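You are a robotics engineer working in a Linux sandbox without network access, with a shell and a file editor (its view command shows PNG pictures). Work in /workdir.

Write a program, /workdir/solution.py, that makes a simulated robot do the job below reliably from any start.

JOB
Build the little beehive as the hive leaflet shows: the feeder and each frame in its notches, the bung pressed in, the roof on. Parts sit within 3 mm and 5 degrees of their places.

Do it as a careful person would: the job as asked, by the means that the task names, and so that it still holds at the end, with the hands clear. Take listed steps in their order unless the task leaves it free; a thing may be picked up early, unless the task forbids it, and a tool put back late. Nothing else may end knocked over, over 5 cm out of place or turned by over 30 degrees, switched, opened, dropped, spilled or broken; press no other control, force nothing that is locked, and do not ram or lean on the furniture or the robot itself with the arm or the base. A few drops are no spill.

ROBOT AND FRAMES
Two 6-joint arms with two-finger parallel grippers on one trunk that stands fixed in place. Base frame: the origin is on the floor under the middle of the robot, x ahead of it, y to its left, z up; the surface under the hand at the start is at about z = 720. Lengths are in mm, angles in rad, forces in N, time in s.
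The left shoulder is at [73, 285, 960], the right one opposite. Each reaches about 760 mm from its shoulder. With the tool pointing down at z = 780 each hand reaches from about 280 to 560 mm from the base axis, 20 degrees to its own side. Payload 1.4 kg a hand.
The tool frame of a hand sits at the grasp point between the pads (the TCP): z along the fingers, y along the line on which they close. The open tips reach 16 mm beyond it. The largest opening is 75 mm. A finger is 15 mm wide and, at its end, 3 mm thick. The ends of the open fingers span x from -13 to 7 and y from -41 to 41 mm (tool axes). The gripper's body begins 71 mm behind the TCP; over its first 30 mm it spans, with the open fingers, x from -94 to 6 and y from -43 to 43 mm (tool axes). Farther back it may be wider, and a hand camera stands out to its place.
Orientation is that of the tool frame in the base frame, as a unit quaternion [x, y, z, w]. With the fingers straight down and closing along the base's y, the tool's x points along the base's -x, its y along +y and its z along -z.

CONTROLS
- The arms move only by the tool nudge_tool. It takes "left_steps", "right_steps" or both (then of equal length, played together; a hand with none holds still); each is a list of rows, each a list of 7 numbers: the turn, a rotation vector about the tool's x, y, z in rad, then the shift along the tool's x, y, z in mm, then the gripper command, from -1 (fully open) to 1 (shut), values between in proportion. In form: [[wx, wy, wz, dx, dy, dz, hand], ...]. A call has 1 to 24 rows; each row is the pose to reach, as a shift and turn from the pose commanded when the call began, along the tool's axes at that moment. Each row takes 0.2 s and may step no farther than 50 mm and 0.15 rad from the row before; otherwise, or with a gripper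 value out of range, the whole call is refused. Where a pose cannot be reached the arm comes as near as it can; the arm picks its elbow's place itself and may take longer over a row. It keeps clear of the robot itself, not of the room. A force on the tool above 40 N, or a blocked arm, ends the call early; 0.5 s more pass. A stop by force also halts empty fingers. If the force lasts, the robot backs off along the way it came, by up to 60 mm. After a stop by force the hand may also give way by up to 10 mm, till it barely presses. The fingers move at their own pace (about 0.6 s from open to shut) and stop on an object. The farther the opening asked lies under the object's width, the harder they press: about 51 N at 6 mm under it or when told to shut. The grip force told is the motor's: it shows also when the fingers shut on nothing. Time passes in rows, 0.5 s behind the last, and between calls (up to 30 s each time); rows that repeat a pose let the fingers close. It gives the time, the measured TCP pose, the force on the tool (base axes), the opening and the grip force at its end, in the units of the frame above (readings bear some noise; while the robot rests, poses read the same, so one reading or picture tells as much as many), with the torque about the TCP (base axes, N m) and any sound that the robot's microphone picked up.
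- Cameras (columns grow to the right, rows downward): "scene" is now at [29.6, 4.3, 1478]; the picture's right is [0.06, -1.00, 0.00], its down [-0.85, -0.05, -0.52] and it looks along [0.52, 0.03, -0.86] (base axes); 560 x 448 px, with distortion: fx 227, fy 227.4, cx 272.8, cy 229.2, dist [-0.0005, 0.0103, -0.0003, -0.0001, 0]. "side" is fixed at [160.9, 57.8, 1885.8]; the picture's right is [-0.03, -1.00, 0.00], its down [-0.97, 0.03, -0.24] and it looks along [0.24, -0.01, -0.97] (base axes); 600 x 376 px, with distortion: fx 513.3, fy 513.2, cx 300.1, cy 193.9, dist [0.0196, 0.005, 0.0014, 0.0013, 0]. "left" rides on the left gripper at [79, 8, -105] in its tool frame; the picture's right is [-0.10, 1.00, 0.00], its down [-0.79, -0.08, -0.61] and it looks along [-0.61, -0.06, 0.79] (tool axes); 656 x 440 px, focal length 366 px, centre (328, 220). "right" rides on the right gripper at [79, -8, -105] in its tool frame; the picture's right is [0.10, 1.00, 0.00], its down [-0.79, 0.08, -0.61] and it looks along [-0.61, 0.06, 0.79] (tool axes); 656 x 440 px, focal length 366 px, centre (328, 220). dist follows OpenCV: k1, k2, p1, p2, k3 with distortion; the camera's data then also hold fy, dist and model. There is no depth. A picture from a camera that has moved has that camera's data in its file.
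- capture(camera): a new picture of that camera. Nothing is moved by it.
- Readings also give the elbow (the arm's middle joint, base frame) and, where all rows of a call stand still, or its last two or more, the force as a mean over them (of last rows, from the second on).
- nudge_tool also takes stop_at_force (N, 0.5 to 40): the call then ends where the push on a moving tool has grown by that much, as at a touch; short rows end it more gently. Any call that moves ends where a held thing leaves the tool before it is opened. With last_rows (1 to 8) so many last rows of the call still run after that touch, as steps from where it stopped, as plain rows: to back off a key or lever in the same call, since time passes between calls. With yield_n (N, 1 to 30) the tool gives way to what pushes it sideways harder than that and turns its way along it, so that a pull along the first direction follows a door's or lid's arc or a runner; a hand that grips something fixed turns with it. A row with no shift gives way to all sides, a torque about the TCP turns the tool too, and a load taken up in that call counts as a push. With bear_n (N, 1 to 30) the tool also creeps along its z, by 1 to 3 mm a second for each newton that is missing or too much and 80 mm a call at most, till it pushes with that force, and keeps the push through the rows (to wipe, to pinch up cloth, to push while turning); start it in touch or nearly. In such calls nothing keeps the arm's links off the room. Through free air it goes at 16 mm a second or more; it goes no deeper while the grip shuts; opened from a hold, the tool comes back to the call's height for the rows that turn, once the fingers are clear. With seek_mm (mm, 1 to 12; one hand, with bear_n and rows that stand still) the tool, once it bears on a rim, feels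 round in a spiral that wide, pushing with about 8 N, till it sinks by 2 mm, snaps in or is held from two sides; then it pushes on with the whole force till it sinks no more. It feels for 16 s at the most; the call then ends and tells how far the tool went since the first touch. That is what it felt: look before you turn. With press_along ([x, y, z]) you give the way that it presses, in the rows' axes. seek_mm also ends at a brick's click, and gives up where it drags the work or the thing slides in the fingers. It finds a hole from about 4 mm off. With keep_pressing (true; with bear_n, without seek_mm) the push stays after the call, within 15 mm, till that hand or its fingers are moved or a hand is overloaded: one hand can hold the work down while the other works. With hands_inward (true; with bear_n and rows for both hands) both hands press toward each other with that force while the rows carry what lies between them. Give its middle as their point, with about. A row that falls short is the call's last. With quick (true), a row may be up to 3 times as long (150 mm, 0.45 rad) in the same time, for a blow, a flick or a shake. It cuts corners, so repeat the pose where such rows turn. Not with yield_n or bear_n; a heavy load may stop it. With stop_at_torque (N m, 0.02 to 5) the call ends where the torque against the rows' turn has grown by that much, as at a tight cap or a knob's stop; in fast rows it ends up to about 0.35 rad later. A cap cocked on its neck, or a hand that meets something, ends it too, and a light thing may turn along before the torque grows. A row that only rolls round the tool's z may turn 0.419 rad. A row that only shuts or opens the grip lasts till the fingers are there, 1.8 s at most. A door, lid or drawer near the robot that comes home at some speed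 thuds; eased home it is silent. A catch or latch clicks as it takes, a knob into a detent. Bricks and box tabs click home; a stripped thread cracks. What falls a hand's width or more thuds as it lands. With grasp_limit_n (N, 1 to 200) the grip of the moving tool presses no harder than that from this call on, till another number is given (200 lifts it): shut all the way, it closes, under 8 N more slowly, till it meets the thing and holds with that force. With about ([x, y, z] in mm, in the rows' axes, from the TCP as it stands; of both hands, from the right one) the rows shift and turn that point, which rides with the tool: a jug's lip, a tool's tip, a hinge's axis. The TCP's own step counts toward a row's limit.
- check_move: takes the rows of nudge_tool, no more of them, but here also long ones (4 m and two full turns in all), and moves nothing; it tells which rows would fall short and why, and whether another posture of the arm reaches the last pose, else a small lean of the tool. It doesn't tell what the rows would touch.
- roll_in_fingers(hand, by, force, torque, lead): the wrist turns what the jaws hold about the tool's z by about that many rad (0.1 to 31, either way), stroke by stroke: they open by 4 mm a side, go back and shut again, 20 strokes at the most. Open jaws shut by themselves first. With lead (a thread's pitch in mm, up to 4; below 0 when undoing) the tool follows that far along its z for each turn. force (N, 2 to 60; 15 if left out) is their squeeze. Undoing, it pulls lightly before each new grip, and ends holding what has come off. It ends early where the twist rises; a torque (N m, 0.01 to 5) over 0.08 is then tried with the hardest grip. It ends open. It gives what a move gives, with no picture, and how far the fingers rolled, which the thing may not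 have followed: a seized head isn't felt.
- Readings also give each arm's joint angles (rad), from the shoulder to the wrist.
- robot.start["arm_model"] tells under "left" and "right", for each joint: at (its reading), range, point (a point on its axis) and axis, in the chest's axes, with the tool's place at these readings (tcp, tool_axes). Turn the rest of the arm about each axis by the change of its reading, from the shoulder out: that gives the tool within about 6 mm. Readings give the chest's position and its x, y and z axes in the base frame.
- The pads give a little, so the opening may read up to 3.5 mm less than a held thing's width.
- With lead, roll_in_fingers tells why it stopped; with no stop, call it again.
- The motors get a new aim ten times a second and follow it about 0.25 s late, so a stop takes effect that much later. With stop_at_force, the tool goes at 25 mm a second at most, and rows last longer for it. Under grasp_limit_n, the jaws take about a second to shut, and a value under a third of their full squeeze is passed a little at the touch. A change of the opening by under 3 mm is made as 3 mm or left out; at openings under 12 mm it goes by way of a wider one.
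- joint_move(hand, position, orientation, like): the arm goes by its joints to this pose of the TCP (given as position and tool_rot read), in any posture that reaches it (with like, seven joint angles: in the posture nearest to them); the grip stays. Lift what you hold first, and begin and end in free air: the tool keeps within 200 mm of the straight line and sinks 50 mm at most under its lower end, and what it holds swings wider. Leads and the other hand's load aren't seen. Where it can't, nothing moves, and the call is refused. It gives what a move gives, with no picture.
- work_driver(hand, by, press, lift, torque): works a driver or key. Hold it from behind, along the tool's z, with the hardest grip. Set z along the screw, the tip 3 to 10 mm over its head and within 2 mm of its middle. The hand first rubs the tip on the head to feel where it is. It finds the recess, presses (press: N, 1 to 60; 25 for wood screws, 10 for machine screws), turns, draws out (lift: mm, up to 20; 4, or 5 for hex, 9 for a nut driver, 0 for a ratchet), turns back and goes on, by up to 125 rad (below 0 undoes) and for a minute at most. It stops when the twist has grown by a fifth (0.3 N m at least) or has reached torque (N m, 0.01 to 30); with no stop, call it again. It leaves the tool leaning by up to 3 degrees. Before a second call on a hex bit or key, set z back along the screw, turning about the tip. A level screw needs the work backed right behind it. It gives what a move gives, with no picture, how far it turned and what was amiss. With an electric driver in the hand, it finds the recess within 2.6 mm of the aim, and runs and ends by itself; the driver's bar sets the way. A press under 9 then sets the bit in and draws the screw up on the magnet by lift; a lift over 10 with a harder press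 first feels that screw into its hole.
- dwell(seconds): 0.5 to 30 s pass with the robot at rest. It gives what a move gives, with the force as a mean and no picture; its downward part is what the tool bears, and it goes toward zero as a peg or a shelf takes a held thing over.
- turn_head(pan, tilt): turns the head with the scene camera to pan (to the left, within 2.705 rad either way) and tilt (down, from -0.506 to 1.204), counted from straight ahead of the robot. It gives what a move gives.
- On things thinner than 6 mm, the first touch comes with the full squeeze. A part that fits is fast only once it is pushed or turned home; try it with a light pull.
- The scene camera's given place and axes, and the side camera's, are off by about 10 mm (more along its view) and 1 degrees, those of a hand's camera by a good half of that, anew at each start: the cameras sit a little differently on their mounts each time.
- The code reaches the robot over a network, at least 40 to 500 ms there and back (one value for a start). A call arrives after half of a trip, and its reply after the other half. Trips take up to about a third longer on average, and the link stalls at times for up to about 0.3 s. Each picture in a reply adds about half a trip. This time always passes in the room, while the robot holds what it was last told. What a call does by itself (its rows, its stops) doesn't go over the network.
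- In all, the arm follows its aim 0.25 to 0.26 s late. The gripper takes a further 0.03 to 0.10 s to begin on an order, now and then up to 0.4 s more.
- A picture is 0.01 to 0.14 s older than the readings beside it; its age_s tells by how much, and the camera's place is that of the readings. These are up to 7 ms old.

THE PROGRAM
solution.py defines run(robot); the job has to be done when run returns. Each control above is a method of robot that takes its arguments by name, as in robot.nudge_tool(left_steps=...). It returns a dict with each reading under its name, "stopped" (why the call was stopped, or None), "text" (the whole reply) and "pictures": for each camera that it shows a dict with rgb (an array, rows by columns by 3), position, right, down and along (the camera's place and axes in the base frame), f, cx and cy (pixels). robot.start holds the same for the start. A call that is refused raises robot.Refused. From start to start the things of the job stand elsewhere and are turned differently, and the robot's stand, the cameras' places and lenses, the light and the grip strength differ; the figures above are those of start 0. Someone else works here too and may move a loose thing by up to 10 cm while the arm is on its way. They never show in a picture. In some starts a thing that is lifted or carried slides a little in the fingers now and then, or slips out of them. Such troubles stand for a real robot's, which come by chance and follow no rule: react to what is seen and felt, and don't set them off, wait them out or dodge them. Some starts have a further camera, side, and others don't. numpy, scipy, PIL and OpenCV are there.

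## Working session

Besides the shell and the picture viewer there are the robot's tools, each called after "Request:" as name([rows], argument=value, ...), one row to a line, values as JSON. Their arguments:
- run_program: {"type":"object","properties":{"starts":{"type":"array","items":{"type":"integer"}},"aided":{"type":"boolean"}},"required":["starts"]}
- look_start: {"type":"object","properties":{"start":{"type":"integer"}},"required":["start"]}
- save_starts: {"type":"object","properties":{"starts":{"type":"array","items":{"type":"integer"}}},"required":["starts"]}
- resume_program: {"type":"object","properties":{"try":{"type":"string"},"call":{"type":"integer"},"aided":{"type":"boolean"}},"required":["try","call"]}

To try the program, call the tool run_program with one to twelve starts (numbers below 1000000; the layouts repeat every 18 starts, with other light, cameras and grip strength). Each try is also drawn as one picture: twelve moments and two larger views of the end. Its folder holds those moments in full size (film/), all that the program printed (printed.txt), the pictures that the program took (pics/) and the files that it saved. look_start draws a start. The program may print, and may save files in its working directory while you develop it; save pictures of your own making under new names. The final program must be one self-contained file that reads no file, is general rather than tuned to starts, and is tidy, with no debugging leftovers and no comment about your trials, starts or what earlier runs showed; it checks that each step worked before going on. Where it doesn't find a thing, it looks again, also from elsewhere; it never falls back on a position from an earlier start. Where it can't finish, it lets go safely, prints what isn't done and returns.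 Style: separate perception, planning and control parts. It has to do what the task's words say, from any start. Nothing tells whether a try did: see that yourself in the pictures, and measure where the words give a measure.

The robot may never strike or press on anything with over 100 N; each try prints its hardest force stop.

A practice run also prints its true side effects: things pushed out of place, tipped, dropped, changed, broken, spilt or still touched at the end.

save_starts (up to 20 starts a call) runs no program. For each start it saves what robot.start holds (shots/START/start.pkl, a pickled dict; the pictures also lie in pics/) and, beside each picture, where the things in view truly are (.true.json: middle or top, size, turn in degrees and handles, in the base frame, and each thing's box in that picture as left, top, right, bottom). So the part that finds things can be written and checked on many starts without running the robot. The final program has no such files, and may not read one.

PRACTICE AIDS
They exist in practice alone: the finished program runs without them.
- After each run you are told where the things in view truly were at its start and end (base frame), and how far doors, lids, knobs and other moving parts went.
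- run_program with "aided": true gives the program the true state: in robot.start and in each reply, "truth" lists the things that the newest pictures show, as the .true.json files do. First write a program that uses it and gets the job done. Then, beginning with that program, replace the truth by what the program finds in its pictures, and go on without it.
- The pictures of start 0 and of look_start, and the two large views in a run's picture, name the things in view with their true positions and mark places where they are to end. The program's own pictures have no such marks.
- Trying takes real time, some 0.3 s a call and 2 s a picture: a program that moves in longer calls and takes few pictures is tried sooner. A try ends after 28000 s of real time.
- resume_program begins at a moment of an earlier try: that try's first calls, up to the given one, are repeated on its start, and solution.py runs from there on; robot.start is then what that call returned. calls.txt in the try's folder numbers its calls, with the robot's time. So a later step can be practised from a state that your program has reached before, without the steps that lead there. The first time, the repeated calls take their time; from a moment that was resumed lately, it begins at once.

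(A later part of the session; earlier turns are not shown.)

```bash
cd /workdir; cat src/f_search.py src/g_space.py
```

```text
# ======================================================================================
# Perception III: searching pictures for a part that may lie anywhere
# ======================================================================================

CELL = 3.0


def colour_map(picture, material):
    """How well each pixel's hue suits a material, judged against the wood that fills most of the picture."""
    log = cv2.GaussianBlur(np.log(picture.rgb.astype(np.float32) + 6), (0, 0), 1.2)
    red, yellow = log[..., 0] - log[..., 1], log[..., 1] - log[..., 2]
    wooden = (red > 0.15) & (yellow > 0.25) & (picture.rgb[..., 0] > 70)
    if wooden.sum() > 500:
        red, yellow = red - np.median(red[wooden]), yellow - np.median(yellow[wooden])
    else:
        red, yellow = red - 0.35, yellow - 0.5
    lead = {"paint": -red - 0.25, "metal": np.minimum(-yellow - 0.08, red + 0.45), "comb": yellow - 0.25}[material]
    return (0.5 + 0.5 * np.tanh(lead / 0.1)) * (picture.rgb.max(2) > 25)


class View:
    """A picture with its camera's pose and the arms that stood in its way; some parts may be left out of account."""

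    def __init__(self, world, hand, picture, without=()):
        self.world, self.hand, self.picture, self.without = world, hand, picture, without
        self.camera, J = world.camera(hand)
        if "floor" in world.holder and "floor" not in without:
            J = seen_from(world.frame("floor"), (self.camera, J))[1]
        self.back, self.doubt = inverse(self.camera), J @ world.P @ J.T + spread(1.0, 0.15)
        self.arms = [(body, self.back @ T, 2.0) for body, T in arm_bodies(world, hand)[:1]]
        self.arms += [(body, self.back @ T, 6.0) for body, T in arm_bodies(world, OTHER[hand])]
        self.eye = self.camera[:3, 3]
        self.colour = functools.lru_cache(maxsize=None)(functools.partial(colour_map, picture))

    def screens(self, name):
        """All that may hide a part: bodies, their poses in the camera, and how far to keep from their outlines."""
        return self.arms + [(part_of(other).body, self.back @ self.world.pose(other), 0.3)
                            for other in self.world.holder if other not in (name, *self.without)]

    def shows(self, points, name=None):
        """Which points in the room are in the picture and not hidden."""
        seen = apply(self.back, points)
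        return unscreened(seen, (seen[:, 2] > 20) & self.picture.inside(self.picture.project(seen), 15), self.screens(name))

    def colours(self, name, T):
        """How well each of a part's coloured faces that are in sight shows its colour."""
        part = part_of(name)
        points = np.reshape([point for point, _ in part.patches], (-1, 3))
        seen = apply(T, points)
        pixels = self.picture.project(seen)
        shown = unscreened(seen, (seen[:, 2] > 20) & self.picture.inside(pixels), self.screens(name))
        shown &= ~part.body.hides(points, inverse(T)[:3, 3])
        rows, columns = self.picture.index(pixels)
        return [self.colour(part.patches[k][1])[rows[k], columns[k]] for k in np.flatnonzero(shown)]

    def evidence(self, name):
        """Per direction and pixel, how much nearer an edge of no other known thing is than usual; and where arms are."""
        near = (m[..., 2] * np.exp(-(m[..., 0] ** 2 + m[..., 1] ** 2) / 12.0) for m in map(np.float32, self.picture.maps))
        evidence = np.array([n - 0.6 * cv2.blur(n, (25, 25)) for n in near])
        covered = np.zeros(evidence.shape[1:], np.uint8)
        for body, S, _ in self.screens(name):
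            if body.spacing:
                outline = Outline(self.picture, body, S, spacing=0.1)
                for (u, v), (a, b), number in zip(outline.pixels, outline.normals, direction_bins(outline.normals)):
                    cv2.line(evidence[number], (int(u + 3 * b), int(v - 3 * a)), (int(u - 3 * b), int(v + 3 * a)), 0, 5)
            else:
                for corners in (apply(S, solid.corners) for solid in body.solids):
                    if (corners[:, 2] > 5).any():
                        hull = cv2.convexHull(np.clip(self.picture.project(corners), -3000, 3000).astype(np.int32))
                        cv2.fillConvexPoly(covered, hull, 1)
        return evidence, cv2.dilate(covered, np.ones((7, 7), np.uint8)) > 0


def top_features(part, rest):
    """Edge points (with their directions) and colour patches that show from above when the part lies so."""
    body = part.body
    eyes = [apply(inverse(rest), np.array([400.0 * a, 400.0 * b, 1000])) for a in BOTH for b in BOTH]
    votes = sum(np.bincount(body.visible(eye), minlength=len(body.points)) for eye in eyes)
    index = np.flatnonzero(votes >= 3)
    index = index[np.argsort((index * 0.618034) % 1)[:110]]
    patches = [(apply(rest, point), material) for point, material in part.patches
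               if not any(body.hides(point[None], eye)[0] for eye in eyes)]
    return apply(rest, body.points[index]), body.along[index] @ rest[:3, :3].T, patches


def kept(method):
    """Keeps a method's results in its object."""
    def wrapper(self, *arguments):
        if (method, arguments) not in self.kept:
            self.kept[method, arguments] = method(self, *arguments)
        return self.kept[method, arguments]

    return wrapper


class Sweep:
    """Tries a part at every turn and every place between two corners, in several views at once."""

    def __init__(self, views, name, low, high):
        self.views, self.part = views, part_of(name)
        self.evidence = [view.evidence(name) for view in views]
        self.border = int(self.part.body.radius / CELL) + 2
        self.xs, self.ys = (np.arange(low[k] - self.border * CELL, high[k] + self.border * CELL, CELL) for k in (0, 1))
        self.ground = np.dstack([*np.meshgrid(self.xs, self.ys, indexing="ij"), np.zeros((len(self.xs), len(self.ys)))])
        self.kept = {}

    @kept
    def level(self, z):
        """For each view: rays to the places at a height, their pixels, and which of them show."""
        out = []
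        for view, (_, covered) in zip(self.views, self.evidence):
            seen = apply(view.back, self.ground + z * UP).astype(np.float32)
            pixels = view.picture.project(seen)
            index = tuple(map(np.int16, view.picture.index(pixels)))
            shown = (seen[..., 2] > 20) & view.picture.inside(pixels) & ~covered[index]
            out.append((seen[..., :2] / np.maximum(seen[..., 2:], 1), index, shown))
        return out

    def pooled(self, z, values):
        shown = [shown for _, _, shown in self.level(z)]
        return ((sum(v * s for v, s in zip(values, shown)) + 0.05) / (sum(shown) + 0.5)).astype(np.float32)

    @kept
    def edges(self, z, heading, slope):
        values = []
        for view, (evidence, _), (ray, index, _) in zip(self.views, self.evidence, self.level(z)):
            way = view.back[:3, :3] @ (turn("z", heading) @ turn("y", -slope))[:3, 0]
            values.append(evidence[(direction_bins((way[:2] - ray * way[2])[..., ::-1] * [-1, 1]), *index)])
        return self.pooled(z, values)

    @kept
    def colours(self, z, material):
        return self.pooled(z, [view.colour(material)[index] for view, (_, index, _) in zip(self.views, self.level(z))])

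    def window(self, layer, point):
        i, j = (self.border + np.round(point[:2] / CELL)).astype(int)
        return layer[i:i + len(self.xs) - 2 * self.border, j:j + len(self.ys) - 2 * self.border]

    def best(self, rest, count):
        """The best poses of the part, lying so, each with its score."""
        rest = pose(-apply(rest, self.part.body.middle) * [1, 1, 0]) @ rest
        points, along, patches = top_features(self.part, rest)
        turns = len(self.part.alike) if rest[2, 2] ** 2 > 0.99 else 1
        yaws = np.arange(0, 360 / turns, min(15, 1.3 * np.degrees(1 / self.border)))
        scores = []
        for R in (turn("z", yaw)[:3, :3] for yaw in yaws):
            score = 0
            for point, way in zip(points @ R.T, along @ R.T):
                heading, slope = np.round(np.degrees([np.arctan2(way[1], way[0]), np.arcsin(np.clip(way[2], -1, 1))]) / 15)
                slope *= -1 if heading % 24 >= 12 else 1
                score += self.window(self.edges(5 * round(point[2] / 5), 15 * (heading % 12), 15 * slope), point)
            score /= len(points)
            for point, material in patches:
                score += 0.3 / len(patches) * self.window(self.colours(10 * round(point[2] / 10), material), R @ point)
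            scores.append(score)
        best, which = np.max(scores, 0), np.argmax(scores, 0)
        peaks = np.argwhere(best >= cv2.dilate(best, np.ones((7, 7), np.uint8)))
        return [(best[i, j], shift(self.xs[self.border + i], self.ys[self.border + j]) @ turn("z", yaws[which[i, j]]) @ rest)
                for i, j in peaks[np.argsort(-best[tuple(peaks.T)])[:count]]]


def lying_doubt(part, T, mm=3.0, degrees=2.5):
    """Covariance of a part that was found lying at about T: it may stand on a board or lean on its edge."""
    level = inverse(T) @ pose(apply(T, part.body.middle))
    return doubt_about(level, (mm, mm, min(5.0, 2.5 * part.wobble)), (part.wobble, part.wobble, degrees))


class Sighting:
    """A guess of a part's pose, fitted to one view after the other and rated by them all."""

    def __init__(self, name, T, covariance):
        self.name, self.T, self.covariance = name, T, covariance
        self.hits, self.count, self.colours, self.match = 0.0, 0, [], None

    def add(self, view):
        A = adjoint(inverse(self.T) @ view.camera)
        slip = A @ view.doubt @ A.T
        T = view.back @ self.T
        if not self.count:
            slip = self._less_lateral(slip, T)
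        self.match = match = fit_body(view.picture, part_of(self.name).body, T, self.covariance + slip, view.screens(self.name))
        if match.count:
            told = match.information[:6, :6]
            gain = self.covariance @ np.linalg.inv(np.eye(6) + told @ (self.covariance + slip))
            if match.score > 0.45:
                self.T = self.T @ from_twist(gain @ (match.pull[:6] + told @ to_twist(inverse(T) @ match.T)))
                self.covariance = self.covariance - 0.85 * gain @ told @ self.covariance
            outline = Outline(view.picture, part_of(self.name).body, match.T, view.screens(self.name), spacing=0.1)
            share = np.minimum(outline.lengths / 4, 1)
            self.hits += share @ view.picture.edge_offsets(outline.pixels, outline.normals, 0.9)[2]
            self.count += share.sum()
            self.colours += view.colours(self.name, match.T)
        return self

    def _less_lateral(self, slip, T):
        """A guess made from a picture lies about right across that picture, wherever its camera truly was."""
        middle = part_of(self.name).body.middle
        ray = unit(middle - inverse(T)[:3, 3])
        H = np.vstack([skew(ray) @ np.c_[np.eye(3), -skew(middle)] / 3.0, np.r_[0, 0, 0, self.T[2, :3]] / 0.03])
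        return slip - slip @ H.T @ np.linalg.solve(H @ slip @ H.T + np.eye(4), H @ slip)

    @property
    def rating(self):
        """How well the part fits, from 0 to about 1."""
        return (self.hits + 0.3 * 25) / (self.count + 25) + 0.25 * (sum(self.colours) + 1.2) / (len(self.colours) + 2) - 0.15

    @property
    def weight(self):
        """How much speaks for the guess, all told."""
        return (self.rating - 0.45) * (self.count + 25)

    def differs(self, other):
        part = part_of(self.name)
        apart = np.linalg.norm(apply(self.T, part.body.middle) - apply(other.T, part.body.middle))
        return apart > 20 or min(gap(self.T, other.T @ T)[1] for T in part.alike) > 30


def is_taken(world, name, T):
    """Whether another known thing fills the room that this one would take at T."""
    body = part_of(name).body
    return (distances(apply(T, body.box_middles), scenery(world, [name]), 1.0) < -2).mean() > 0.4


def search(views, name, rests, low, high, guesses=(), fits=6):
    """Sightings of a part that suit the views, the best first."""
    part, sweep = part_of(name), Sweep(views, name, low, high)
    found = sorted((entry for rest in rests for entry in sweep.best(rest, fits)), key=lambda entry: -entry[0])
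    guesses = [*guesses, *[T for _, T in found if not is_taken(views[0].world, name, T)][:fits]]

    def sight(T):
        sighting = Sighting(name, T, lying_doubt(part, T))
        for view in sorted(views, key=lambda v: -len(Outline(v.picture, part.body, v.back @ T, v.arms))):
            sighting.add(view)
        return sighting

    sightings = sorted(map(sight, guesses), key=lambda sighting: -sighting.weight)
    sightings += [sight(best.T @ T) for best in sightings[:1] for T in part.lookalikes]
    sightings = [s for s in sightings if apply(s.T, part.body.corners)[:, 2].min() > TABLE - 9]
    return sorted(sightings, key=lambda sighting: -sighting.weight)
# ======================================================================================
# Planning I: free space and routes through it
# ======================================================================================

# The robot's plate, mast and shoulders, with the room that it keeps round them.
TRUNK = Body([block((-100, 157), (-417, 417), (0, 880)), block((-100, 75), (-75, 75), (0, 1600)),
              *[block((-10, 122), span(238, 362, s), (0, 985)) for s in BOTH]], 0)
TABLE_TOP = Body([block((0, 2000), (-2000, 2000), (0, TABLE))], 0)
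# What stands round the hive's floor, in the floor's axes: the leaflet behind it and the shelf to the right.
SURROUNDINGS = Body([*[block((168 + 0.25 * z, 380), (-215, 215), (z, z + 55)) for z in range(0, 275, 55)],
                     block((-700, 700), (-1200, -652), (-700, 1200))], 0)
# Room that the arms keep out of till they have seen what is there.
UNSEEN = Body([block((150, 2000), (-2000, 2000), (0, 850)), block((560, 2000), (-280, 280), (0, 1000)),
               block((-500, 2000), (-2000, -640), (0, 2000))], 0)
TRAVEL_GAPS = (18.0, 10.0, 4.0)


def arm_bodies(world, hand, posture=None):
    links = world.links(hand) if posture is None else link_poses(world.value[hand, "base"], posture)
    return [(gripper_body(round(world.width[hand])), links[-1])] + [(body, links[k]) for k, body in LINK_BODIES]


def scenery(world, without=()):
    """Bodies and their poses: what stands round the hive, and all parts but those named."""
    bodies = [(part_of(name).body, world.pose(name)) for name in world.holder if name not in without]
    return bodies + ([(SURROUNDINGS, world.pose("floor"))] if "floor" in world.holder else [])


def obstacles(world, without=()):
    room = [TRUNK, TABLE_TOP] + ([] if world.surveyed else [UNSEEN])
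    return [(body, pose()) for body in room] + scenery(world, without)


def distances(points, bodies, limit):
    """Distance of points (any shape) from the nearest body, no more than limit."""
    flat = points.reshape(-1, 3)
    out = np.broadcast_to(limit, points.shape[:-1]).astype(float).ravel()
    low, high = flat.min(0) - out.max(), flat.max(0) + out.max()
    for body, T in bodies:
        middle, half = apply(T, body.middle), np.abs(T[:3, :3]) @ (body.high - body.middle)
        if (middle + half > low).all() and (middle - half < high).all():
            out = body.distance(apply(inverse(T), flat), out)
    return out.reshape(points.shape[:-1])


class Space:
    """Where one arm may be, among the given bodies and with the given load (a part and its pose in the tool)."""

    def __init__(self, world, hand, bodies, load=None):
        self.hand, self.bodies, self.load = hand, bodies, load
        self.base, self.bias = world.value[hand, "base"], world.bias(hand, world.reading[hand])

    @classmethod
    def now(cls, world, hand):
        name = world.held(hand)
        bodies = obstacles(world, world.pile(name) if name else ()) + arm_bodies(world, OTHER[hand])
        return cls(world, hand, bodies, name and (part_of(name), world.value[name]))

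    def solve(self, tools):
        """Postures for tool poses, and how far (rad) they stay from the joints' limits."""
        q = joint_angles(self.base, tools)
        return q, np.where(q[..., 2] > 0.3, joint_margin(q - self.bias), -1.0)

    def tool(self, q):
        return link_poses(self.base, q)[..., -1, :, :]

    def clearance(self, q, width, limit=30.0):
        """For each of several postures, the least gap that the arm and its load leave."""
        balls = arm_balls(round(width))
        links = link_poses(self.base, q)
        points = np.concatenate([apply(links[:, k], balls[balls[:, 0] == k, 1:4]) for k in (1, 2, 3, 6)], 1)
        radii = balls[:, 4] + 2.0 * (balls[:, 4] > 0)
        gaps = (distances(points, self.bodies, radii + limit) - radii).min(1)
        if self.load:
            part, grip = self.load
            poses, arm = links[:, -1] @ grip, balls[:, 0] < 6
            own = distances(apply(inverse(poses), points[:, arm]), [(part.body, pose())], radii[arm] + limit) - radii[arm]
            gaps = np.min([gaps, own.min(1), distances(apply(poses, part.skin), self.bodies, limit).min(1)], 0)
        return gaps

    def sweep(self, a, b, step=12.0):
        """Postures from a to b, about `step` mm apart."""
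        return np.linspace(a, b, 2 + int(travel(a, b) / step))

    def waypoints(self, ends):
        """Postures that a route between two ends may lead through."""
        tools = self.tool(ends)
        ways = [shift(z=up) @ T @ shift(z=-back) for T in tools for up, back in
                ((25, 0), (60, 0), (120, 0), (200, 0), (0, 30), (0, 80), (70, 70), (160, 90))]
        ways += [shift(x, y, 0) @ T for T in tools for x, y in ((-60, 0), (0, 50), (0, -50))]
        between, margin = self.solve(np.array(ways))
        high = [(heading, lean, 1.75, 1.1, 0, 0) for heading in (-0.9, -0.4, 0, 0.4, 0.9) for lean in (-0.5, 0.05)]
        middles = [ends.mean(0) + [0, -lift, 0, 0, 0, 0] for lift in (0.2, 0.45, 0.7)]
        middles += [end + [0, -lift, 0, 0, 0, 0] for end in ends for lift in (0.3, 0.6)]
        return np.vstack([between[margin > 0.03], high, middles])

    def connect(self, ends, waypoints, width, least_gap):
        """The shortest way through some waypoints that keeps a gap; near its ends it may run closer to things."""
        end_gaps = self.clearance(ends, width)

        def free(postures):
            away = travel(postures[:, None], ends)
            needed = np.minimum(least_gap, (end_gaps - 1.5 + 0.12 * np.maximum(away - 25, 0)).min(1))
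            return self.clearance(postures, width) >= needed

        nodes = np.vstack([ends, waypoints[(joint_margin(waypoints - self.bias) > 0.03) & free(waypoints)]])
        lengths = travel(nodes[:, None], nodes) + 40
        tried = np.zeros(lengths.shape, bool)
        for _ in range(150):
            before = dijkstra(lengths, indices=0, return_predecessors=True)[1]
            if before[1] < 0:
                break
            path = [1]
            while path[0]:
                path.insert(0, before[path[0]])
            for a, b in zip(path, path[1:]):
                if not tried[a, b] and not free(self.sweep(nodes[a], nodes[b], min(16.0, 1.5 * least_gap))).all():
                    lengths[a, b] = lengths[b, a] = np.inf
                    break
                tried[a, b] = tried[b, a] = True
            else:
                return nodes[path]
        return None

    def route(self, start, goal, width):
        """Postures to pass through from start to goal, or None. Narrower ways are tried only where no wide one is."""
        ends = np.array([start, goal])
        waypoints = self.waypoints(ends)
        scattered = np.repeat(ends, 40, 0) + np.random.default_rng(0).normal(size=(80, 6)) * 0.15
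        for least_gap, more in itertools.product(TRAVEL_GAPS, (scattered[:0], scattered)):
            route = self.connect(ends, np.vstack([waypoints, more]), width, least_gap)
            if route is not None:
                return route
        return None


def travel(a, b):
    """About how far (mm) the hand moves between two postures."""
    return np.linalg.norm((a - b) * [450, 450, 350, 220, 190, 110], axis=-1)


def parking(world, hand, others=()):
    """A posture that keeps an arm out of the way, also of these postures of the other arm."""
    postures = np.array([(SIDE[hand] * heading, lean, elbow, wrist, 0, 0) for heading in (0, 0.5, 1.0)
                         for lean, elbow, wrist in ((-0.5, 1.75, 1.3), (-0.3, 1.15, 1.4))])
    bodies = obstacles(world, world.holder) + [body for q in others for body in arm_bodies(world, OTHER[hand], q)]
    return postures[Space(world, hand, bodies).clearance(postures, OPEN_WIDTH, 70.0).argmax()]
```

```bash
cd /workdir; cat src/h_moves.py src/i_views.py src/j_arms.py
```

```text
# ======================================================================================
# Planning II: which hand takes a part how, and where it changes its grip on the way
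# ======================================================================================

APPROACH = 55.0
YAWS = [turn("z", yaw) for yaw in range(0, 360, 30)]


def offset_of(name, A, B):
    """How far the corners of a part lie apart in two poses, at most."""
    part = part_of(name)
    corners = apply(A, part.body.corners)
    return min(np.linalg.norm(corners - apply(B @ T, part.body.corners), axis=1).max() for T in part.alike)


def misfit(world, name):
    """How far a part's middle lies beside its place, and how far its corners lie above it."""
    seat, part = SEATS[name], part_of(name)
    T = inverse(world.pose(seat.base) @ seat.place) @ world.pose(name)
    T = min((T @ alike for alike in part.alike), key=lambda T: abs(yaw_of(T)))
    return (np.linalg.norm((apply(T, part.body.middle) - part.body.middle)[:2]),
            (apply(T, part.body.corners) - part.body.corners)[:, 2].max())


def free_height(part, T, bodies):
    """How far a part must rise from T to be clear of the things round it."""
    heights = np.arange(20.0, 140.0, 5.0)
    gaps = distances(apply(T, part.skin) + heights[:, None, None] * UP, bodies, 12.0).min(1)
    return heights[np.argmax(gaps >= min(gaps.max(), 12.0) - 0.5)]


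def handover_poses(part):
    """Poses of a part in free air, where both hands can reach it."""
    faces = [turn("x", a) for a in (0, 90, 180, 270)] + [turn("y", a) for a in (90, 270)]
    return [shift(400, 0, 1030) @ turn("z", yaw) @ turn("x", tilt) @ face @ pose(-part.body.middle)
            for yaw in range(0, 360, 30) for tilt in (0, 30, -30) for face in faces]


def free_places(world, name, rests):
    """Poses in which a part, lying in one of the given ways, has room on the table or on the left board."""
    part, bodies, floor = part_of(name), obstacles(world, world.pile(name)), world.pose("floor")
    spots = [shift(x, y, BOARD - TABLE) for x in (-130, -70, 0) for y in (320, 390)]
    if part.body.radius < 100:
        spots += [shift(x, y) for x in (-170, -110, 0) for y in (-500, -430, -170, -80, 80, 170)]
    poses = [floor @ spot @ yaw @ rest for spot in spots for yaw in YAWS for rest in rests]
    return [T for T in poses if distances(apply(shift(z=16) @ T, part.skin), bodies, 15.0).min() > 14]


def resting_poses(world, name):
    """Where a part can be set down upright, to be taken anew."""
    if name == "crown":
        return [world.pose("box") @ shift(z=BOX_HEIGHT) @ yaw for yaw in YAWS]
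    return [] if name == "slide" else free_places(world, name, part_of(name).rests[:1])


@functools.lru_cache(maxsize=None)
def pair_cost(giving, taking):
    """Cost of one hand joining the other on a part; infinite where they would touch."""
    balls = arm_balls(round(taking.opening))
    balls = balls[balls[:, 0] == 6]
    bodies = [gripper_body(round(giving.opening)), gripper_body(round(giving.width))]
    bodies += [body for link, body in LINK_BODIES if link == 6]
    poses = [inverse(giving.T @ shift(z=-a)) @ taking.T @ shift(z=-b) for a, b in ((0, 0), (0, 20), (0, 50), (20, 0), (50, 0))]
    gaps = distances(apply(np.array(poses), balls[:, 1:4]), [(body, pose()) for body in bodies], balls[:, 4] + 20)
    least = (gaps - balls[:, 4]).min()
    return np.inf if least < 6 else (20 - least) / 14


class Stop:
    """A pose of a part on its way, where a hand takes it or lets it go, and the pose near it that is clear of all."""

    def __init__(self, T, clear=None, in_air=False):
        self.T, self.clear, self.in_air = T, T if in_air else clear, in_air


Leg = collections.namedtuple("Leg", "hand grasp start end")


class Itinerary:
    """Finds the cheapest way to bring a part to one of several goals; the first grasp may come askew.

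    Costs are first reckoned from reach alone. Clearance is only checked for the way that looks
    best, over and over, until that way proves free."""

    def __init__(self, world, name, goals, askew=0, shunned=()):
        self.world, self.name, self.part, self.askew = world, name, part_of(name), askew
        self.holder = world.holder[name] if world.holder[name] in SIDE else None
        self.grasps = list(self.part.grasps)
        self.least_margin, self.least_gap = (0.0, 0.0) if self.holder else (0.06, 1.2)
        if self.holder:
            width = world.width[self.holder]
            near = min(self.grasps, key=lambda g: abs(g.width - width) + gap(g.T, inverse(world.value[name]))[0])
            self.grasps.append(Grasp(inverse(world.value[name]), near.width, near.opening, 0.0))
        self.bodies = obstacles(world, world.pile(name))
        self.stops, self.costs, self.checked = [], {hand: [] for hand in SIDE}, set()
        self.add([Stop(world.pose(name) @ turn("z", askew)), *goals])
        self.goals = np.arange(1, len(self.stops))
        self.pairs = np.zeros((len(self.grasps),) * 2)
        for hand, failed in shunned:
            apart = np.array([gap(failed.T, grasp.T) for grasp in self.grasps])
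            self.costs[hand] += 1.5 * np.exp(-((apart / 20) ** 2).sum(1))

    def add(self, stops):
        tools = np.array([stop.T for stop in stops])[:, None] @ np.array([grasp.T for grasp in self.grasps])
        for hand in SIDE:
            space = Space(self.world, hand, ())
            q, margin = space.solve(tools)
            margin = np.minimum(margin, space.solve(tools @ shift(z=-APPROACH))[1])
            cost = 4 * np.maximum(0.3 - margin, 0) + 0.1 * q[..., 4] ** 2 + 0.03 * q[..., 5] ** 2
            cost = np.where(margin > self.least_margin, cost + 0.5 * np.array([g.cost for g in self.grasps]), np.inf)
            self.costs[hand] = np.vstack([*self.costs[hand], *cost])
        self.stops += stops

    def check(self, s, hand, g):
        """Works out the true cost of a grasp at a stop, and of the next cheapest ones there too."""
        stop, costs = self.stops[s], self.costs[hand][s]
        if stop.clear is None:
            stop.clear = shift(z=free_height(self.part, stop.T, self.bodies)) @ stop.T
        askew = 0 if s else self.askew
        around = Space(self.world, hand, self.bodies)
        itself = Space(self.world, hand, [(self.part.body, stop.T @ turn("z", -askew))] * (self.name != "bung"))
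        for k in [g, *[k for k in np.argsort(costs) if (s, hand, k) not in self.checked and k != g][:5]]:
            self.checked.add((s, hand, k))
            if np.isfinite(costs[k]):
                grasp = self.grasps[k].turned(askew)
                T = stop.T @ grasp.T
                coming = itself.solve(np.array([T @ shift(z=-d) for d in (0, 10, 22, 36, APPROACH)]))[0]
                rising, margin = around.solve(np.array([blend(stop.T, stop.clear, t) for t in (0.3, 0.6, 1)]) @ grasp.T)
                own = itself.clearance(coming, grasp.opening, 4.0).min()
                other = min(around.clearance(coming, grasp.opening, 7.0).min(), around.clearance(rising, grasp.width, 7.0).min())
                free = min(own, other) > self.least_gap and margin.min() > self.least_margin
                costs[k] += 0.2 * (4 - own) + 0.04 * (7 - other) ** 2 + 2 * max(0.2 - margin.min(), 0) if free else np.inf

    def arms_meet(self, s, giver, g, taker, k):
        stop, width = self.stops[s], self.grasps[k].opening
        space = Space(self.world, giver, ())
        links = link_poses(space.base, space.solve(stop.T @ self.grasps[g].T)[0])
        space = Space(self.world, taker, [(body, links[link]) for link, body in LINK_BODIES])
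        tools = np.array([stop.T @ self.grasps[k].T @ shift(z=-d) for d in (0, APPROACH)])
        return space.clearance(space.solve(tools)[0], width).min() < 12

    def cheapest(self, changes):
        """The best way with so many changes of grip, as legs: (hand, grasp, stop it is brought to)."""
        in_air = np.array([stop.in_air for stop in self.stops])
        usable = np.arange(len(self.stops)) > self.goals[-1]
        ways = {hand: [(self.costs[hand][s, g], [(hand, g, s)])
                       for g, s in enumerate(self.goals[self.costs[hand][self.goals].argmin(0)])] for hand in SIDE}
        for _ in range(changes):
            longer = {hand: [(np.inf, [])] * len(self.grasps) for hand in SIDE}
            for giver, taker in itertools.product(SIDE, SIDE):
                taking = self.costs[taker] + [cost for cost, _ in ways[taker]]
                stops = np.flatnonzero(usable & (~in_air | (giver != taker)) & np.isfinite(taking.min(1) + self.costs[giver].min(1)))
                grips = np.flatnonzero(np.isfinite(taking[stops]).any(0))
                if len(stops):
                    total = (self.costs[giver][stops, :, None] + taking[np.ix_(stops, grips)][:, None]
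                             + np.where(in_air[stops, None, None], self.pairs[:, grips], 0.5))
                    for g, options in enumerate(total.transpose(1, 0, 2)):
                        s, k = np.unravel_index(options.argmin(), options.shape)
                        if options[s, k] < longer[giver][g][0]:
                            longer[giver][g] = (options[s, k], [(giver, g, stops[s])] + ways[taker][grips[k]][1])
            ways = longer
        if self.holder:
            return ways[self.holder][-1]
        return min(((cost + self.costs[hand][0, g], legs) for hand in SIDE for g, (cost, legs) in enumerate(ways[hand])),
                   key=lambda way: way[0])

    def proves_free(self, legs):
        starts = [None if self.holder else 0] + [s for _, _, s in legs]
        for (giver, g, s), (taker, k, _) in zip(legs, legs[1:]):
            if self.stops[s].in_air and ("pairs", g) not in self.checked:
                self.checked.add(("pairs", g))
                self.pairs[g] = [pair_cost(self.grasps[g], other) for other in self.grasps]
                return False
        unchecked = [(s, hand, g) for (hand, g, end), start in zip(legs, starts) for s in (start, end)
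                     if s is not None and (s, hand, g) not in self.checked]
        for entry in unchecked:
            if entry not in self.checked:
                self.check(*entry)
        for (giver, g, s), (taker, k, _) in zip(legs, legs[1:]):
            if not unchecked and self.stops[s].in_air and self.arms_meet(s, giver, g, taker, k):
                self.costs[taker][s, k] = np.inf
                return False
        return not unchecked

    def plan(self, most_changes=2):
        for changes in range(most_changes + 1):
            if changes == 1:
                self.add([Stop(T) for T in resting_poses(self.world, self.name)]
                         + [Stop(T, in_air=True) for T in handover_poses(self.part)])
            for _ in range(400):
                cost, legs = self.cheapest(changes)
                if not np.isfinite(cost):
                    break
                if self.proves_free(legs):
                    self.cost = cost
                    return [Leg(hand, self.grasps[g].turned(0 if k else self.askew), self.stops[start], self.stops[s])
                            for k, ((hand, g, s), start) in enumerate(zip(legs, [0] + [s for _, _, s in legs]))]
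        return None


def plan_legs(world, name, shunned=()):
    """The legs of a part's way to its seat; None where there is no way."""
    seat = SEATS[name]
    place = world.pose(seat.base) @ seat.place
    goals = [Stop(place @ T, place @ seat.hover @ T) for T in part_of(name).alike]
    turnable = name in ("crown", "roof") and world.holder[name] not in SIDE
    for askew in (0, 15, -15, 30, -30, 42, -42) if turnable else (0,):
        legs = Itinerary(world, name, goals, askew, shunned).plan()
        if legs:
            return legs
    return None


def plan_put_away(world, name):
    """The leg by which a held part is laid down on a free place: as it can rest, or else as it is held."""
    held = pose(rotation=world.pose(name)[:3, :3])
    for rests in (part_of(name).rests, [shift(z=-apply(held, part_of(name).body.corners)[:, 2].min()) @ held]):
        goals = [Stop(T) for T in free_places(world, name, rests)]
        legs = goals and Itinerary(world, name, goals).plan(0)
        if legs:
            return legs[0]
    return None
# ======================================================================================
# Planning III: where to look from
# ======================================================================================

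FIELD, FIELD_CELL = np.array([0.84, 0.54]), 0.04


@functools.lru_cache(maxsize=None)
def free_field(hand):
    """Map of the directions in which a hand's camera sees past its open fingers."""
    slopes = np.dstack(np.meshgrid(*[np.arange(-half, half, FIELD_CELL) for half in FIELD], indexing="ij"))
    rays = np.dstack([slopes + FIELD_CELL / 2, np.ones(slopes.shape[:2])])
    mount = CAMERA_MOUNT[hand]
    hidden = gripper_body(round(OPEN_WIDTH)).hides(apply(mount, 400 * rays.reshape(-1, 3)), mount[:3, 3], grow=3.0)
    return np.pad(~hidden.reshape(slopes.shape[:2]), 1)


def in_field(hand, cameras, points):
    """Which points lie in the free part of the picture, for one camera pose or many."""
    seen, field = apply(inverse(cameras), points), free_field(hand)
    cells = np.clip((seen[..., :2] / np.maximum(seen[..., 2:], 1) + FIELD) / FIELD_CELL + 1, 0, np.subtract(field.shape, 1))
    return field[cells[..., 0].astype(int), cells[..., 1].astype(int)]


def unblocked(world, hand, eye, points, subjects=()):
    """Which points neither the other arm nor any thing but the subjects hides from the eye."""
    hidden = np.zeros(len(points), bool)
    for body, T in scenery(world, subjects) + arm_bodies(world, OTHER[hand]):
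        hidden |= body.hides(apply(inverse(T), points), apply(inverse(T), eye), start=2.5)
    return ~hidden


class Wish:
    """What a picture is to show: points with weights, seen from about so far and along about this direction,
    though not along the earlier ones. The subjects are the parts that the points lie on; the arm is to avoid
    some bodies beside those that are there now."""

    def __init__(self, points, distance, direction, subjects=(), earlier=(), weights=None, avoid=()):
        self.points, self.distance, self.direction = points, distance, unit(np.array(direction, float))
        self.subjects, self.earlier, self.avoid = subjects, earlier, list(avoid)
        self.weights = np.full(len(points), 1 / len(points)) if weights is None else weights / weights.sum()
        self.middle = self.weights @ points

    @classmethod
    def of(cls, world, name, distance, direction, earlier=()):
        skin = part_of(name).skin
        return cls(apply(world.pose(name), skin[::1 + len(skin) // 60]), distance, direction, [name], earlier)


def viewpoint(world, hand, wish):
    """The posture whose picture suits the wish best; None if there is none."""
    space, mount = Space.now(world, hand), world.value[hand, "mount"]
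    space.bodies += wish.avoid
    angles = np.array(list(itertools.product(range(-135, 136, 15), range(20, -71, -10), (0, -25, 25, -50, 50))))
    turns = np.tile(np.eye(4), (len(angles), 1, 1))
    turns[:, :3, :3] = Rotation.from_euler("ZYX", angles, degrees=True).as_matrix()
    aims = list(itertools.product((1.0, 1.25, 1.55), (-0.3, -0.12)))
    tools = np.concatenate([pose(wish.middle) @ turns @ DOWN @ pose(-apply(mount, unit([0, slope, 1]) * wish.distance * k))
                            for k, slope in aims])
    farther = np.repeat([k for k, _ in aims], len(turns))
    q, margin = space.solve(tools)
    cameras, farther, q, margin = (a[margin > 0.08] for a in (tools @ mount, farther, q, margin))
    rays = unit(wish.middle - cameras[:, :3, 3])
    framed = in_field(hand, cameras, wish.points)
    cost = (4 * (1 - rays @ wish.direction) + 1.5 * (farther - 1) + 2 * np.maximum(0.3 - margin, 0)
            + 0.15 * q[:, 4] ** 2 + 0.1 * q[:, 5] ** 2 + 0.0003 * travel(q, world.posture(hand))
            + 5 * (~framed @ wish.weights))
    for other in wish.earlier:
        cost += 1.5 * np.exp((rays @ other - 1) / 0.06)
    order, best = np.argsort(cost)[:1200], (np.inf, None)
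    for batch in np.array_split(order, 1 + len(order) // 40):
        if not len(batch) or cost[batch[0]] > best[0] - 0.3:
            break
        for k in batch[space.clearance(q[batch], world.width[hand]) > 26][:4]:
            hidden = framed[k] & ~unblocked(world, hand, cameras[k, :3, 3], wish.points, wish.subjects)
            best = min(best, (cost[k] + 4 * (hidden @ wish.weights), q[k]), key=lambda option: option[0])
    return best[1]
# ======================================================================================
# Control I: moving the arms and the fingers
# ======================================================================================

MOST_ROWS = 24
EMPTY = 4.0  # fingers that shut to less than this hold nothing
STIFFNESS = np.array([80.0, 80.0, 80.0, 10.0, 10.0, 10.0])  # N m per rad
FRICTION = np.radians([0.15, 0.3, 0.15, 0.2, 0.2, 0.2])  # how far each joint trails its command


class Mishap(Exception):
    """Something did not go as planned; the step is taken up anew from what is then seen."""


class Astray(Mishap):
    """The hive is not where it was believed to be."""


class Adrift(Mishap):
    """It is not known how a held part lies in the fingers."""


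def grip_command(width):
    return float(np.clip(1 - 2 * width / OPEN_WIDTH, -1, 1))


class Arms:
    """Sends the arms to true poses. The commands lead the soft joints by what load and friction take away."""

    def __init__(self, robot, world):
        self.robot, self.world = robot, world
        self.grip, self.snapped = {hand: -1.0 for hand in SIDE}, False
        self._take(robot.start)
        self.aim = {hand: self._aim_at(hand, world.reading[hand]) for hand in SIDE}

    def _take(self, reply):
        self.reply = reply
        self.snapped |= any(sound in reply["text"].partition("heard:")[2] for sound in ("snap", "click"))
        for hand in SIDE:
            told = pose(reply[f"{hand}_position"], Rotation.from_quat(reply[f"{hand}_tool_rot"]).as_matrix())
            self.world.told[hand] = told
            self.world.read(hand, told)
            self.world.width[hand] = float(reply[f"{hand}_width"])

    def _aim_at(self, hand, reading):
        """The pose to command so that the joints come to read so."""
        links = link_poses(shoulder(hand), reading)
        sag = (gravity_torques(links, *self.world.load[hand]) - gravity_torques(links)) / STIFFNESS
        return link_poses(shoulder(hand), np.clip(reading - sag, JOINT_LOW, JOINT_HIGH))[-1]

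    def _nudge(self, hand, aims):
        """One call through these aims; gives why it stopped early, or None."""
        twists = [to_twist(inverse(self.aim[hand]) @ aim) for aim in aims]
        rows = [[*map(float, v[3:]), *map(float, v[:3]), self.grip[hand]] for v in twists]
        try:
            self._take(self.robot.nudge_tool(**{f"{hand}_steps": rows}))
        except self.robot.Refused as refusal:
            raise Mishap(f"a move of the {hand} arm was refused: {refusal}")
        self.aim[hand] = aims[-1]
        return self.reply["stopped"]

    def _play(self, hand, aims, step):
        """Passes through finely spaced aims, `step` mm a row."""
        while len(aims):
            rows, last, k = [], self.aim[hand], 0
            while k < len(aims) and len(rows) < MOST_ROWS:
                ahead = [max(mm / step, degrees / min(7.5, 0.22 * step)) for mm, degrees in
                         (gap(last, aim) for aim in aims[k:k + 40])]
                if ahead[0] > 1:
                    last = blend(last, aims[k], 0.95 / ahead[0])
                else:
                    k += next((n for n, size in enumerate(ahead) if size > 1), len(ahead))
                    last = aims[k - 1]
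                rows.append(last)
            aims = aims[k:]
            stopped = self._nudge(hand, rows)
            if stopped:
                return stopped
        return None

    def _follow(self, hand, postures, step, touching=False):
        """Passes through true postures. In free air, where the arm comes to rest also corrects its next commands."""
        readings = [self.world.reading[hand]] + [self.world.reading_for(hand, q) for q in postures]
        drag = np.clip(readings[-1] - readings[-3:][0], -FRICTION, FRICTION)
        stopped = self._play(hand, [self._aim_at(hand, reading + drag) for reading in readings[1:]], step)
        if stopped or not touching:
            felt = self._aim_at(hand, self.world.reading[hand] + drag)
            self.aim[hand] = blend(self.aim[hand], felt, 0.5 if gap(self.aim[hand], felt)[0] < 5 else 1.0)
        if stopped:
            raise Mishap(f"the {hand} arm was {stopped}")

    def go(self, hand, posture, opening=None):
        """Goes to a posture by a free route; the fingers may change their opening on the way."""
        space = Space.now(self.world, hand)
        route = space.route(self.world.posture(hand), posture, max(self.world.width[hand], opening or 0))
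        if route is None:
            raise Mishap(f"no free route for the {hand} arm")
        for number, (a, b) in enumerate(zip(route, route[1:]), 2):
            if opening and number == len(route):
                self.grip[hand] = grip_command(opening)
            self._follow(hand, space.sweep(a, b, 8.0)[1:], 30.0 if space.load else 42.0)
            if gap(self.world.pose(hand), space.tool(b))[0] > 25:
                raise Mishap(f"the {hand} arm fell short on its route")

    def line(self, hand, tool, step=20.0, touching=False, weight=None):
        """Goes straight to a tool pose. With a weight (kg), the hand first takes so much of its part's weight;
        less than none presses the part down."""
        start = self.world.pose(hand)
        if weight is not None:
            self.world.bear(hand, weight)
        shares = np.linspace(0, 1, 2 + int(max(gap(start, tool)) / 5))[weight is None:]
        postures = joint_angles(self.world.value[hand, "base"], np.array([blend(start, tool, share) for share in shares]))
        self._follow(hand, postures, step, touching)

    def bear(self, hand, weight):
        self.line(hand, self.world.pose(hand), step=12.0, touching=True, weight=weight)

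    def stray(self, hand, tool, back, points):
        """How far points that ride with the tool lie from their places at a tool pose: across `back`, and along it."""
        error = apply(self.world.pose(hand), points) - apply(tool, points)
        along = error @ back
        return np.linalg.norm(error - np.outer(along, back), axis=1).max(), along.mean()

    def line_up(self, hand, tool, back, points, tolerance, tries=4):
        """Goes to a tool pose in free air, over and over till the points lie in line with their places."""
        for _ in range(tries):
            across, along = self.stray(hand, tool, back, points)
            if across < tolerance and abs(along) < 2.5:
                break
            self.line(hand, tool)

    def park(self, hand, others=()):
        posture = parking(self.world, hand, others)
        if travel(self.world.posture(hand), posture) > 40:
            self.go(hand, posture)

    def make_way(self, hand, others):
        """Parks an arm if it is in the way of these postures of the other."""
        space = Space(self.world, OTHER[hand], arm_bodies(self.world, hand))
        if space.clearance(others, OPEN_WIDTH, 60.0).min() < 55:
            self.park(hand, others)

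    def fingers(self, hand, width):
        """Sets the opening; 0 shuts the fingers on what lies between them."""
        self.grip[hand] = grip_command(width)
        self._nudge(hand, [self.aim[hand]] * 3)
        for _ in range(3):
            before = self.world.width[hand]
            if abs(before - width) < 2.0 or width == 0 and self.reply[f"{hand}_grasp_force"] > 25:
                break
            self._nudge(hand, [self.aim[hand]])
            if abs(self.world.width[hand] - before) < 0.4:
                break
```

```bash
cd /workdir; cat src/k_eyes.py src/l_scout.py
```

```text
# ======================================================================================
# Perception IV: pictures from the hand cameras, and what they tell of known parts
# ======================================================================================

FAIR_FIT, GOOD_FIT, SURE_FIT = 0.55, 0.7, 0.78
LANDMARKS = ("floor", "box", "roof", "stock", "rack")


def arm_doubt(hand):
    """The doubt that what was learnt of an arm is wrong."""
    return [((hand, key), 0.3 * ARM_ERRORS[key]) for key in ("offset", "base")]


class Eyes:
    def __init__(self, robot, world):
        self.robot, self.world = robot, world
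        self.told_shifts = {hand: [] for hand in SIDE}

    def shoot(self, hand):
        """Takes a picture. Its camera's told place gives a steadier reading of the arm than the last move did."""
        picture = Picture(self.robot.capture(camera=hand)["pictures"][hand])
        tool, shifts = picture.told_pose @ inverse(CAMERA_MOUNT[hand]), self.told_shifts[hand]
        shifts.append(to_twist(inverse(tool) @ self.world.told[hand]))
        self.world.read(hand, tool @ from_twist(np.median(shifts, 0)))
        picture.lens = self.world.value[hand, "lens"].copy()
        return picture

    def see_fingers(self, hand, picture):
        """Learns how the camera sits on its hand."""
        match = fit_body(picture, finger_outline(round(self.world.width[hand], 1)), *self.world.in_camera(hand, hand))
        if match.score > 0.65:
            self.world.take_match(hand, hand, match, picture.lens)

    def see(self, hand, picture, name, need=FAIR_FIT, doubts=()):
        """Fits a part where it is believed to be; tells if it is there, or None where too little of it shows.

        While it fits poorly, ever greater doubts are tried; one that brings a clearly better fit is kept."""
        world, body = self.world, part_of(name).body
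        screens = View(world, hand, picture).screens(name)
        best, needed = fit_body(picture, body, *world.in_camera(hand, name), screens), ()
        if best.count < 20:
            return None
        for doubt in doubts:
            if best.score < SURE_FIT:
                match = fit_body(picture, body, *world.in_camera(hand, name, doubt), screens)
                if match.count > 0.6 * best.count and match.score - 6 / match.count > max(best.score, need) + 0.04:
                    best, needed = match, doubt
        if best.score > need:
            for key, covariance in needed:
                world.doubt(key, covariance)
            world.take_match(hand, name, best, picture.lens)
        return bool(best.score > need)

    def see_held(self, hand, picture, name):
        """Fits a held part, which may have slid between the pads or swung about them."""
        grip = inverse(self.world.value[name])
        little, *more = ([(name, doubt_about(grip, (mm, 0.2 * mm, mm), (0.15 * degrees, degrees, 0.15 * degrees)))]
                         for mm, degrees in ((1, 1.5), (4, 6), (10, 20)))
        self.world.doubt(*little[0])
        if self.world.holder[name] != hand:
            more.insert(1, more[0] + arm_doubt(hand))
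        return self.see(hand, picture, name, 0.5, more)

    def see_base(self, hand, picture, name):
        """Fits a part of the hive; the crown lies loose on the box, and the floor on the table."""
        loose = name if name == "crown" else "floor"
        self.world.doubt(loose, spread((0.3, 0.3, 0), (0, 0, 0.1)))
        return self.see(hand, picture, name, FAIR_FIT, [[(loose, spread((4, 4, 0), (0, 0, 1.5)))] + arm_doubt(hand)])

    def see_landmark(self, hand, picture, but=()):
        """Pins the camera's pose down by the large resting part that shows best."""
        view, world = View(self.world, hand, picture), self.world
        sizes = {name: len(Outline(picture, part_of(name).body, view.back @ world.pose(name), view.screens(name)))
                 for name in LANDMARKS if name in world.holder and name not in but and world.holder[name] not in SIDE}
        for name in sorted(sizes, key=sizes.get, reverse=True)[:2]:
            if sizes[name] > 80 and self.see(hand, picture, name, 0.62, [arm_doubt(hand)] * (sizes[name] > 200)):
                break

    def spot(self, hand, picture, name, zone, need, without=()):
        """Finds a large, level part in one picture, however little is known of the camera's pose."""
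        world, known = self.world, name in self.world.holder
        rest = shift(z=world.pose(name)[2, 3] if known else TABLE if name == "floor" else BOARD)
        sightings = search([View(world, hand, picture, without)], name, [rest], *zone, fits=4)
        sightings = [s for s in sightings if not known or gap(s.T, world.pose(name))[1] < 45]
        if not sightings or sightings[0].rating < need:
            return False
        best = sightings[0]
        if not picture.inside(picture.project(apply(best.match.T, part_of(name).body.corners))).mean() > 0.8:
            return False
        if not known:
            level = shift(*best.T[:2, 3]) @ turn("z", yaw_of(best.T)) @ rest
            world.put(name, level, spread((60, 60, 0.3), (0.1, 0.1, 10)))
        elif without:
            world.doubt(world.root(name), spread((60, 60, 0), (0, 0, 15)))
        world.take_match(hand, name, best.match, picture.lens)
        return True
# ======================================================================================
# Control II: taking the cameras round to find the parts
# ======================================================================================

# Corners of each hand's side of the table, from the middle of the hive's floor.
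ZONES = {"left": ((-230, 190), (220, 520)), "right": ((-250, -610), (190, -70))}
HOMES = {"crown": "right", "feeder": "right", "slide": "right", "bung": "right", "box": "left", "roof": "left"}
# Heights on the parts at which another part may come to lie.
TOPS = {"floor": (DECK,), "box": (BOX_HEIGHT,), "rack": (RACK_LEDGE + 10,), "crown": (CROWN_THICKNESS, CROWN_HEIGHT), "roof": (46,)}


def middle_of(world, name):
    return apply(world.pose(name), part_of(name).body.middle)


def around(point, reach):
    return point[:2] - reach, point[:2] + reach


def grid(low, high, z, step=35.0):
    xs, ys = (np.linspace(low[k], high[k], 2 + int((high[k] - low[k]) / step)) for k in (0, 1))
    return np.array([(x, y, z) for x in xs for y in ys])


def lying_poses(world, name, fallen_at=None):
    """The ways a part may lie: on the table or a board, and after a fall also on the things round that place."""
    levels = {BOARD} if name == "stock" else {TABLE, BOARD}
    for other in world.holder if fallen_at is not None else ():
        body, T = part_of(other).body, world.pose(other)
        if other != name and body.distance(apply(inverse(T), np.array([[*fallen_at[:2], T[2, 3]]])), 99.0)[0] < 80:
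            levels |= {8 * round((T[2, 3] + z) / 8) for z in TOPS.get(other.split()[0], ())}
    return [shift(z=z) @ rest for rest in part_of(name).rests for z in sorted(levels)]


def stands_out(sightings, lead):
    """Whether the best sighting fits well, and better by so much than any other guess."""
    rivals = [s.weight for s in sightings if s.differs(sightings[0])]
    return bool(sightings) and sightings[0].rating > 0.58 and sightings[0].weight > max(rivals + [0]) + max(lead, 3)


class Scout:
    def __init__(self, world, arms, eyes):
        self.world, self.arms, self.eyes = world, arms, eyes
        self.last_seen, self.last_rest, self.fallen = {}, {}, {}

    def place_camera(self, hand, wish):
        posture = viewpoint(self.world, hand, wish)
        if posture is None:
            raise Mishap(f"the {hand} camera has no place to look from")
        self.arms.go(hand, posture, None if self.world.held(hand) else OPEN_WIDTH)

    def view_of(self, hand, wish):
        self.place_camera(hand, wish)
        picture = self.eyes.shoot(hand)
        self.eyes.see_landmark(hand, picture, wish.subjects)
        return View(self.world, hand, picture)

    def zone(self, hand):
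        return [self.world.pose("floor")[:2, 3] + corner for corner in ZONES[hand]]

    def anchor(self, hand):
        """Finds the hive's floor, and learns from it how the hand and its camera truly stand."""
        world, known = self.world, "floor" in self.world.holder
        for k, guess in enumerate(((480, 20), (590, 0), (390, 20), (480, -60), (590, 70), (500, 120), (500, -120))):
            middle = world.pose("floor")[:2, 3] - (20, 0) if known else np.array(guess)
            points = grid(middle - (130, 170), middle + (130, 170), TABLE + DECK)
            self.place_camera(hand, Wish(points, 400, (0.45 + 0.1 * k, -0.2 * SIDE[hand], -1), ["floor"]))
            picture = self.eyes.shoot(hand)
            self.eyes.see_fingers(hand, picture)
            zone = around(middle, 90) if known else ((300, -200), (720, 200))
            if self.eyes.spot(hand, picture, "floor", zone, max(0.66 - 0.03 * k - 0.1 * known, 0.5)):
                return
        raise Mishap("the hive's floor is not to be seen")

    def find_hive(self, hand):
        """Finds the hive anew, by the uppermost of its large parts."""
        world, pile = self.world, self.world.pile("floor")
        top = [name for name in ("floor", "box", "crown") if name in pile][-1]
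        middle = middle_of(world, top)
        for lean in (0.0, 0.4, -0.4):
            self.place_camera(hand, Wish(grid(*around(middle, 160), middle[2]), 420, (0.5, lean, -1), pile))
            picture = self.eyes.shoot(hand)
            self.eyes.see_landmark(hand, picture, pile)
            if self.eyes.spot(hand, picture, top, around(middle, 130), 0.58, pile):
                return
        raise Mishap("the hive is not to be seen")

    def open_table(self, zone):
        """Points just over the table, where a part could lie."""
        points = grid(*zone, BOARD + 8)
        return points[distances(points, scenery(self.world), 5.0) > 0]

    def next_view(self, hand, zone, views):
        """A view of that stretch of the zone which the views so far have shown least."""
        points = self.open_table(zone)
        shown = np.reshape([view.shows(points) & (np.linalg.norm(points - view.eye, axis=1) < 600) for view in views],
                           (len(views), len(points)))
        weights = np.exp(-((points[:, None] - points) ** 2).sum(2) / (2 * 120.0 ** 2)) * 0.15 ** shown.sum(0)
        k = weights.sum(1).argmax()
        earlier = [unit(points[k] - view.eye) for view, showed in zip(views, shown[:, k]) if showed]
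        slant = np.clip((points[k, 0] - 250) / 500, 0.1, 0.7)
        return self.view_of(hand, Wish(points, 370, (slant, 0, -1), (), earlier, np.sqrt(weights[k]) * weights[k] ** 0.3))

    def tour(self, hand, views, share):
        """Adds views of a hand's side of the table till they show so much of it."""
        zone, views = self.zone(hand), list(views)
        points = self.open_table(zone)
        while len(views) < 2 or len(views) < 5 and np.any([view.shows(points) for view in views], 0).mean() < share:
            views.append(self.next_view(hand, zone, views))
        return views

    def sight(self, name, views, zone, guesses=()):
        rests = lying_poses(self.world, name, self.fallen.get(name))
        return self.believe(name, search(views, name, rests, *zone, guesses))

    def believe(self, name, sightings):
        """Believes the best of a part's sightings, if it is any good; gives them all."""
        self.world.forget(name)
        if sightings and sightings[0].rating > 0.5:
            best = sightings[0]
            doubt = best.covariance + doubt_about(part_of(name).body.middle, 2.5, 0.8)
            self.world.put(name, inverse(self.world.pose("floor")) @ best.T, doubt, on="floor")
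        return sightings

    def settle(self, name, hand, views, zone, sightings):
        """Looks from ever new places till one sighting of a part stands out; tells if one does."""
        world, views, sights = self.world, list(views), []
        for _ in range(7):
            if stands_out(sightings, 15 - 4 * len(sights)):
                return True
            if name in world.holder and len(sights) < (4 if sightings[0].rating > 0.58 else 1):
                views.append(self.view_of(hand, Wish.of(world, name, 170 + part_of(name).body.radius, (1, 0, -1), sights)))
                sights.append(unit(middle_of(world, name) - views[-1].eye))
            else:
                zone, sights = self.zone(hand), []
                views.append(self.next_view(hand, zone, views))
            sightings = self.sight(name, views[-7:], zone, [s.T for s in sightings[:3]])
        world.forget(name)
        return False

    def lose(self, name, fallen=False):
        self.last_seen[name] = middle_of(self.world, name)
        self.fallen[name] = self.last_seen[name] if fallen else None
        self.world.forget(name)

    def find(self, name):
        """Looks for a part round where it was last seen, then all over the table."""
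        home = HOMES.get(name, "right")
        places = [(hand, self.zone(hand)) for hand in (home, OTHER[home])]
        if name in self.last_seen:
            point = self.last_seen[name]
            places.insert(0, ("left" if point[1] > 0 else "right", around(point, 140)))
        seat = SEATS[name]
        guesses = [self.last_rest[name]] if name in self.last_rest else []
        guesses += [self.world.pose(seat.base) @ seat.place] if self.fallen.get(name) is not None else []
        for hand, zone in places:
            self.arms.park(OTHER[hand])
            views = [self.next_view(hand, zone, [])]
            views.append(self.next_view(hand, zone, views))
            if self.settle(name, hand, views, zone, self.sight(name, views, zone, guesses)):
                return
        raise Mishap(f"the {name} is not to be seen")

    def find_rack(self):
        """Finds the rack with its frames; gives the views of that side of the table."""
        world, zone = self.world, self.zone("right")
        middle = world.pose("floor")[:2, 3] + (-100, -300)
        points = np.vstack([grid(middle - (100, 160), middle + (100, 160), z, 50) for z in (BOARD, BOARD + 85)])
        for lean in (0.0, 0.4, -0.4):
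            picture = self.view_of("right", Wish(points, 370, (0.6, lean, -0.8))).picture
            if self.eyes.spot("right", picture, "stock", zone, FAIR_FIT):
                break
        views = self.tour("right", [View(world, "right", picture)], 0.93)
        sightings = self.sight("stock", views, zone, [world.pose("stock")] if "stock" in world.holder else [])
        if not self.settle("stock", "right", views, zone, sightings):
            raise Mishap("the rack of frames is not to be seen")
        world.put("rack", pose(), spread(0.3, 0.05), on="stock")
        world.forget("stock")
        for name, y in zip(FRAMES, NOTCHES):
            world.put(name, shift(0, y, RACK_LEDGE), spread((1.5, 0.7, 0.3), 0.7), on="rack", holder="rack")
        return views

    def survey(self):
        """Finds the floor, the rack and as many of the parts as show."""
        world = self.world
        for hand in SIDE:
            self.arms.park(hand)
        self.anchor("left")
        self.view_of("left", Wish(apply(world.pose("floor"), PARTS["floor"].body.corners), 300, (0.7, -0.3, -0.7)))
        views = {"left": self.tour("left", [], 0.8)}
        self.arms.park("left")
        self.anchor("right")
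        views["right"] = self.find_rack()
        hung = {"feeder": [world.pose("rack") @ shift(0, NOTCHES[5], RACK_LEDGE)]}
        found = {name: self.sight(name, views[hand], self.zone(hand), hung.get(name, ())) for name, hand in HOMES.items()}
        world.surveyed = True
        for name, hand in HOMES.items():
            if not stands_out(found[name], 15):
                self.arms.park(OTHER[hand])
                self.settle(name, hand, views[hand], self.zone(hand), found[name])
        return True
```

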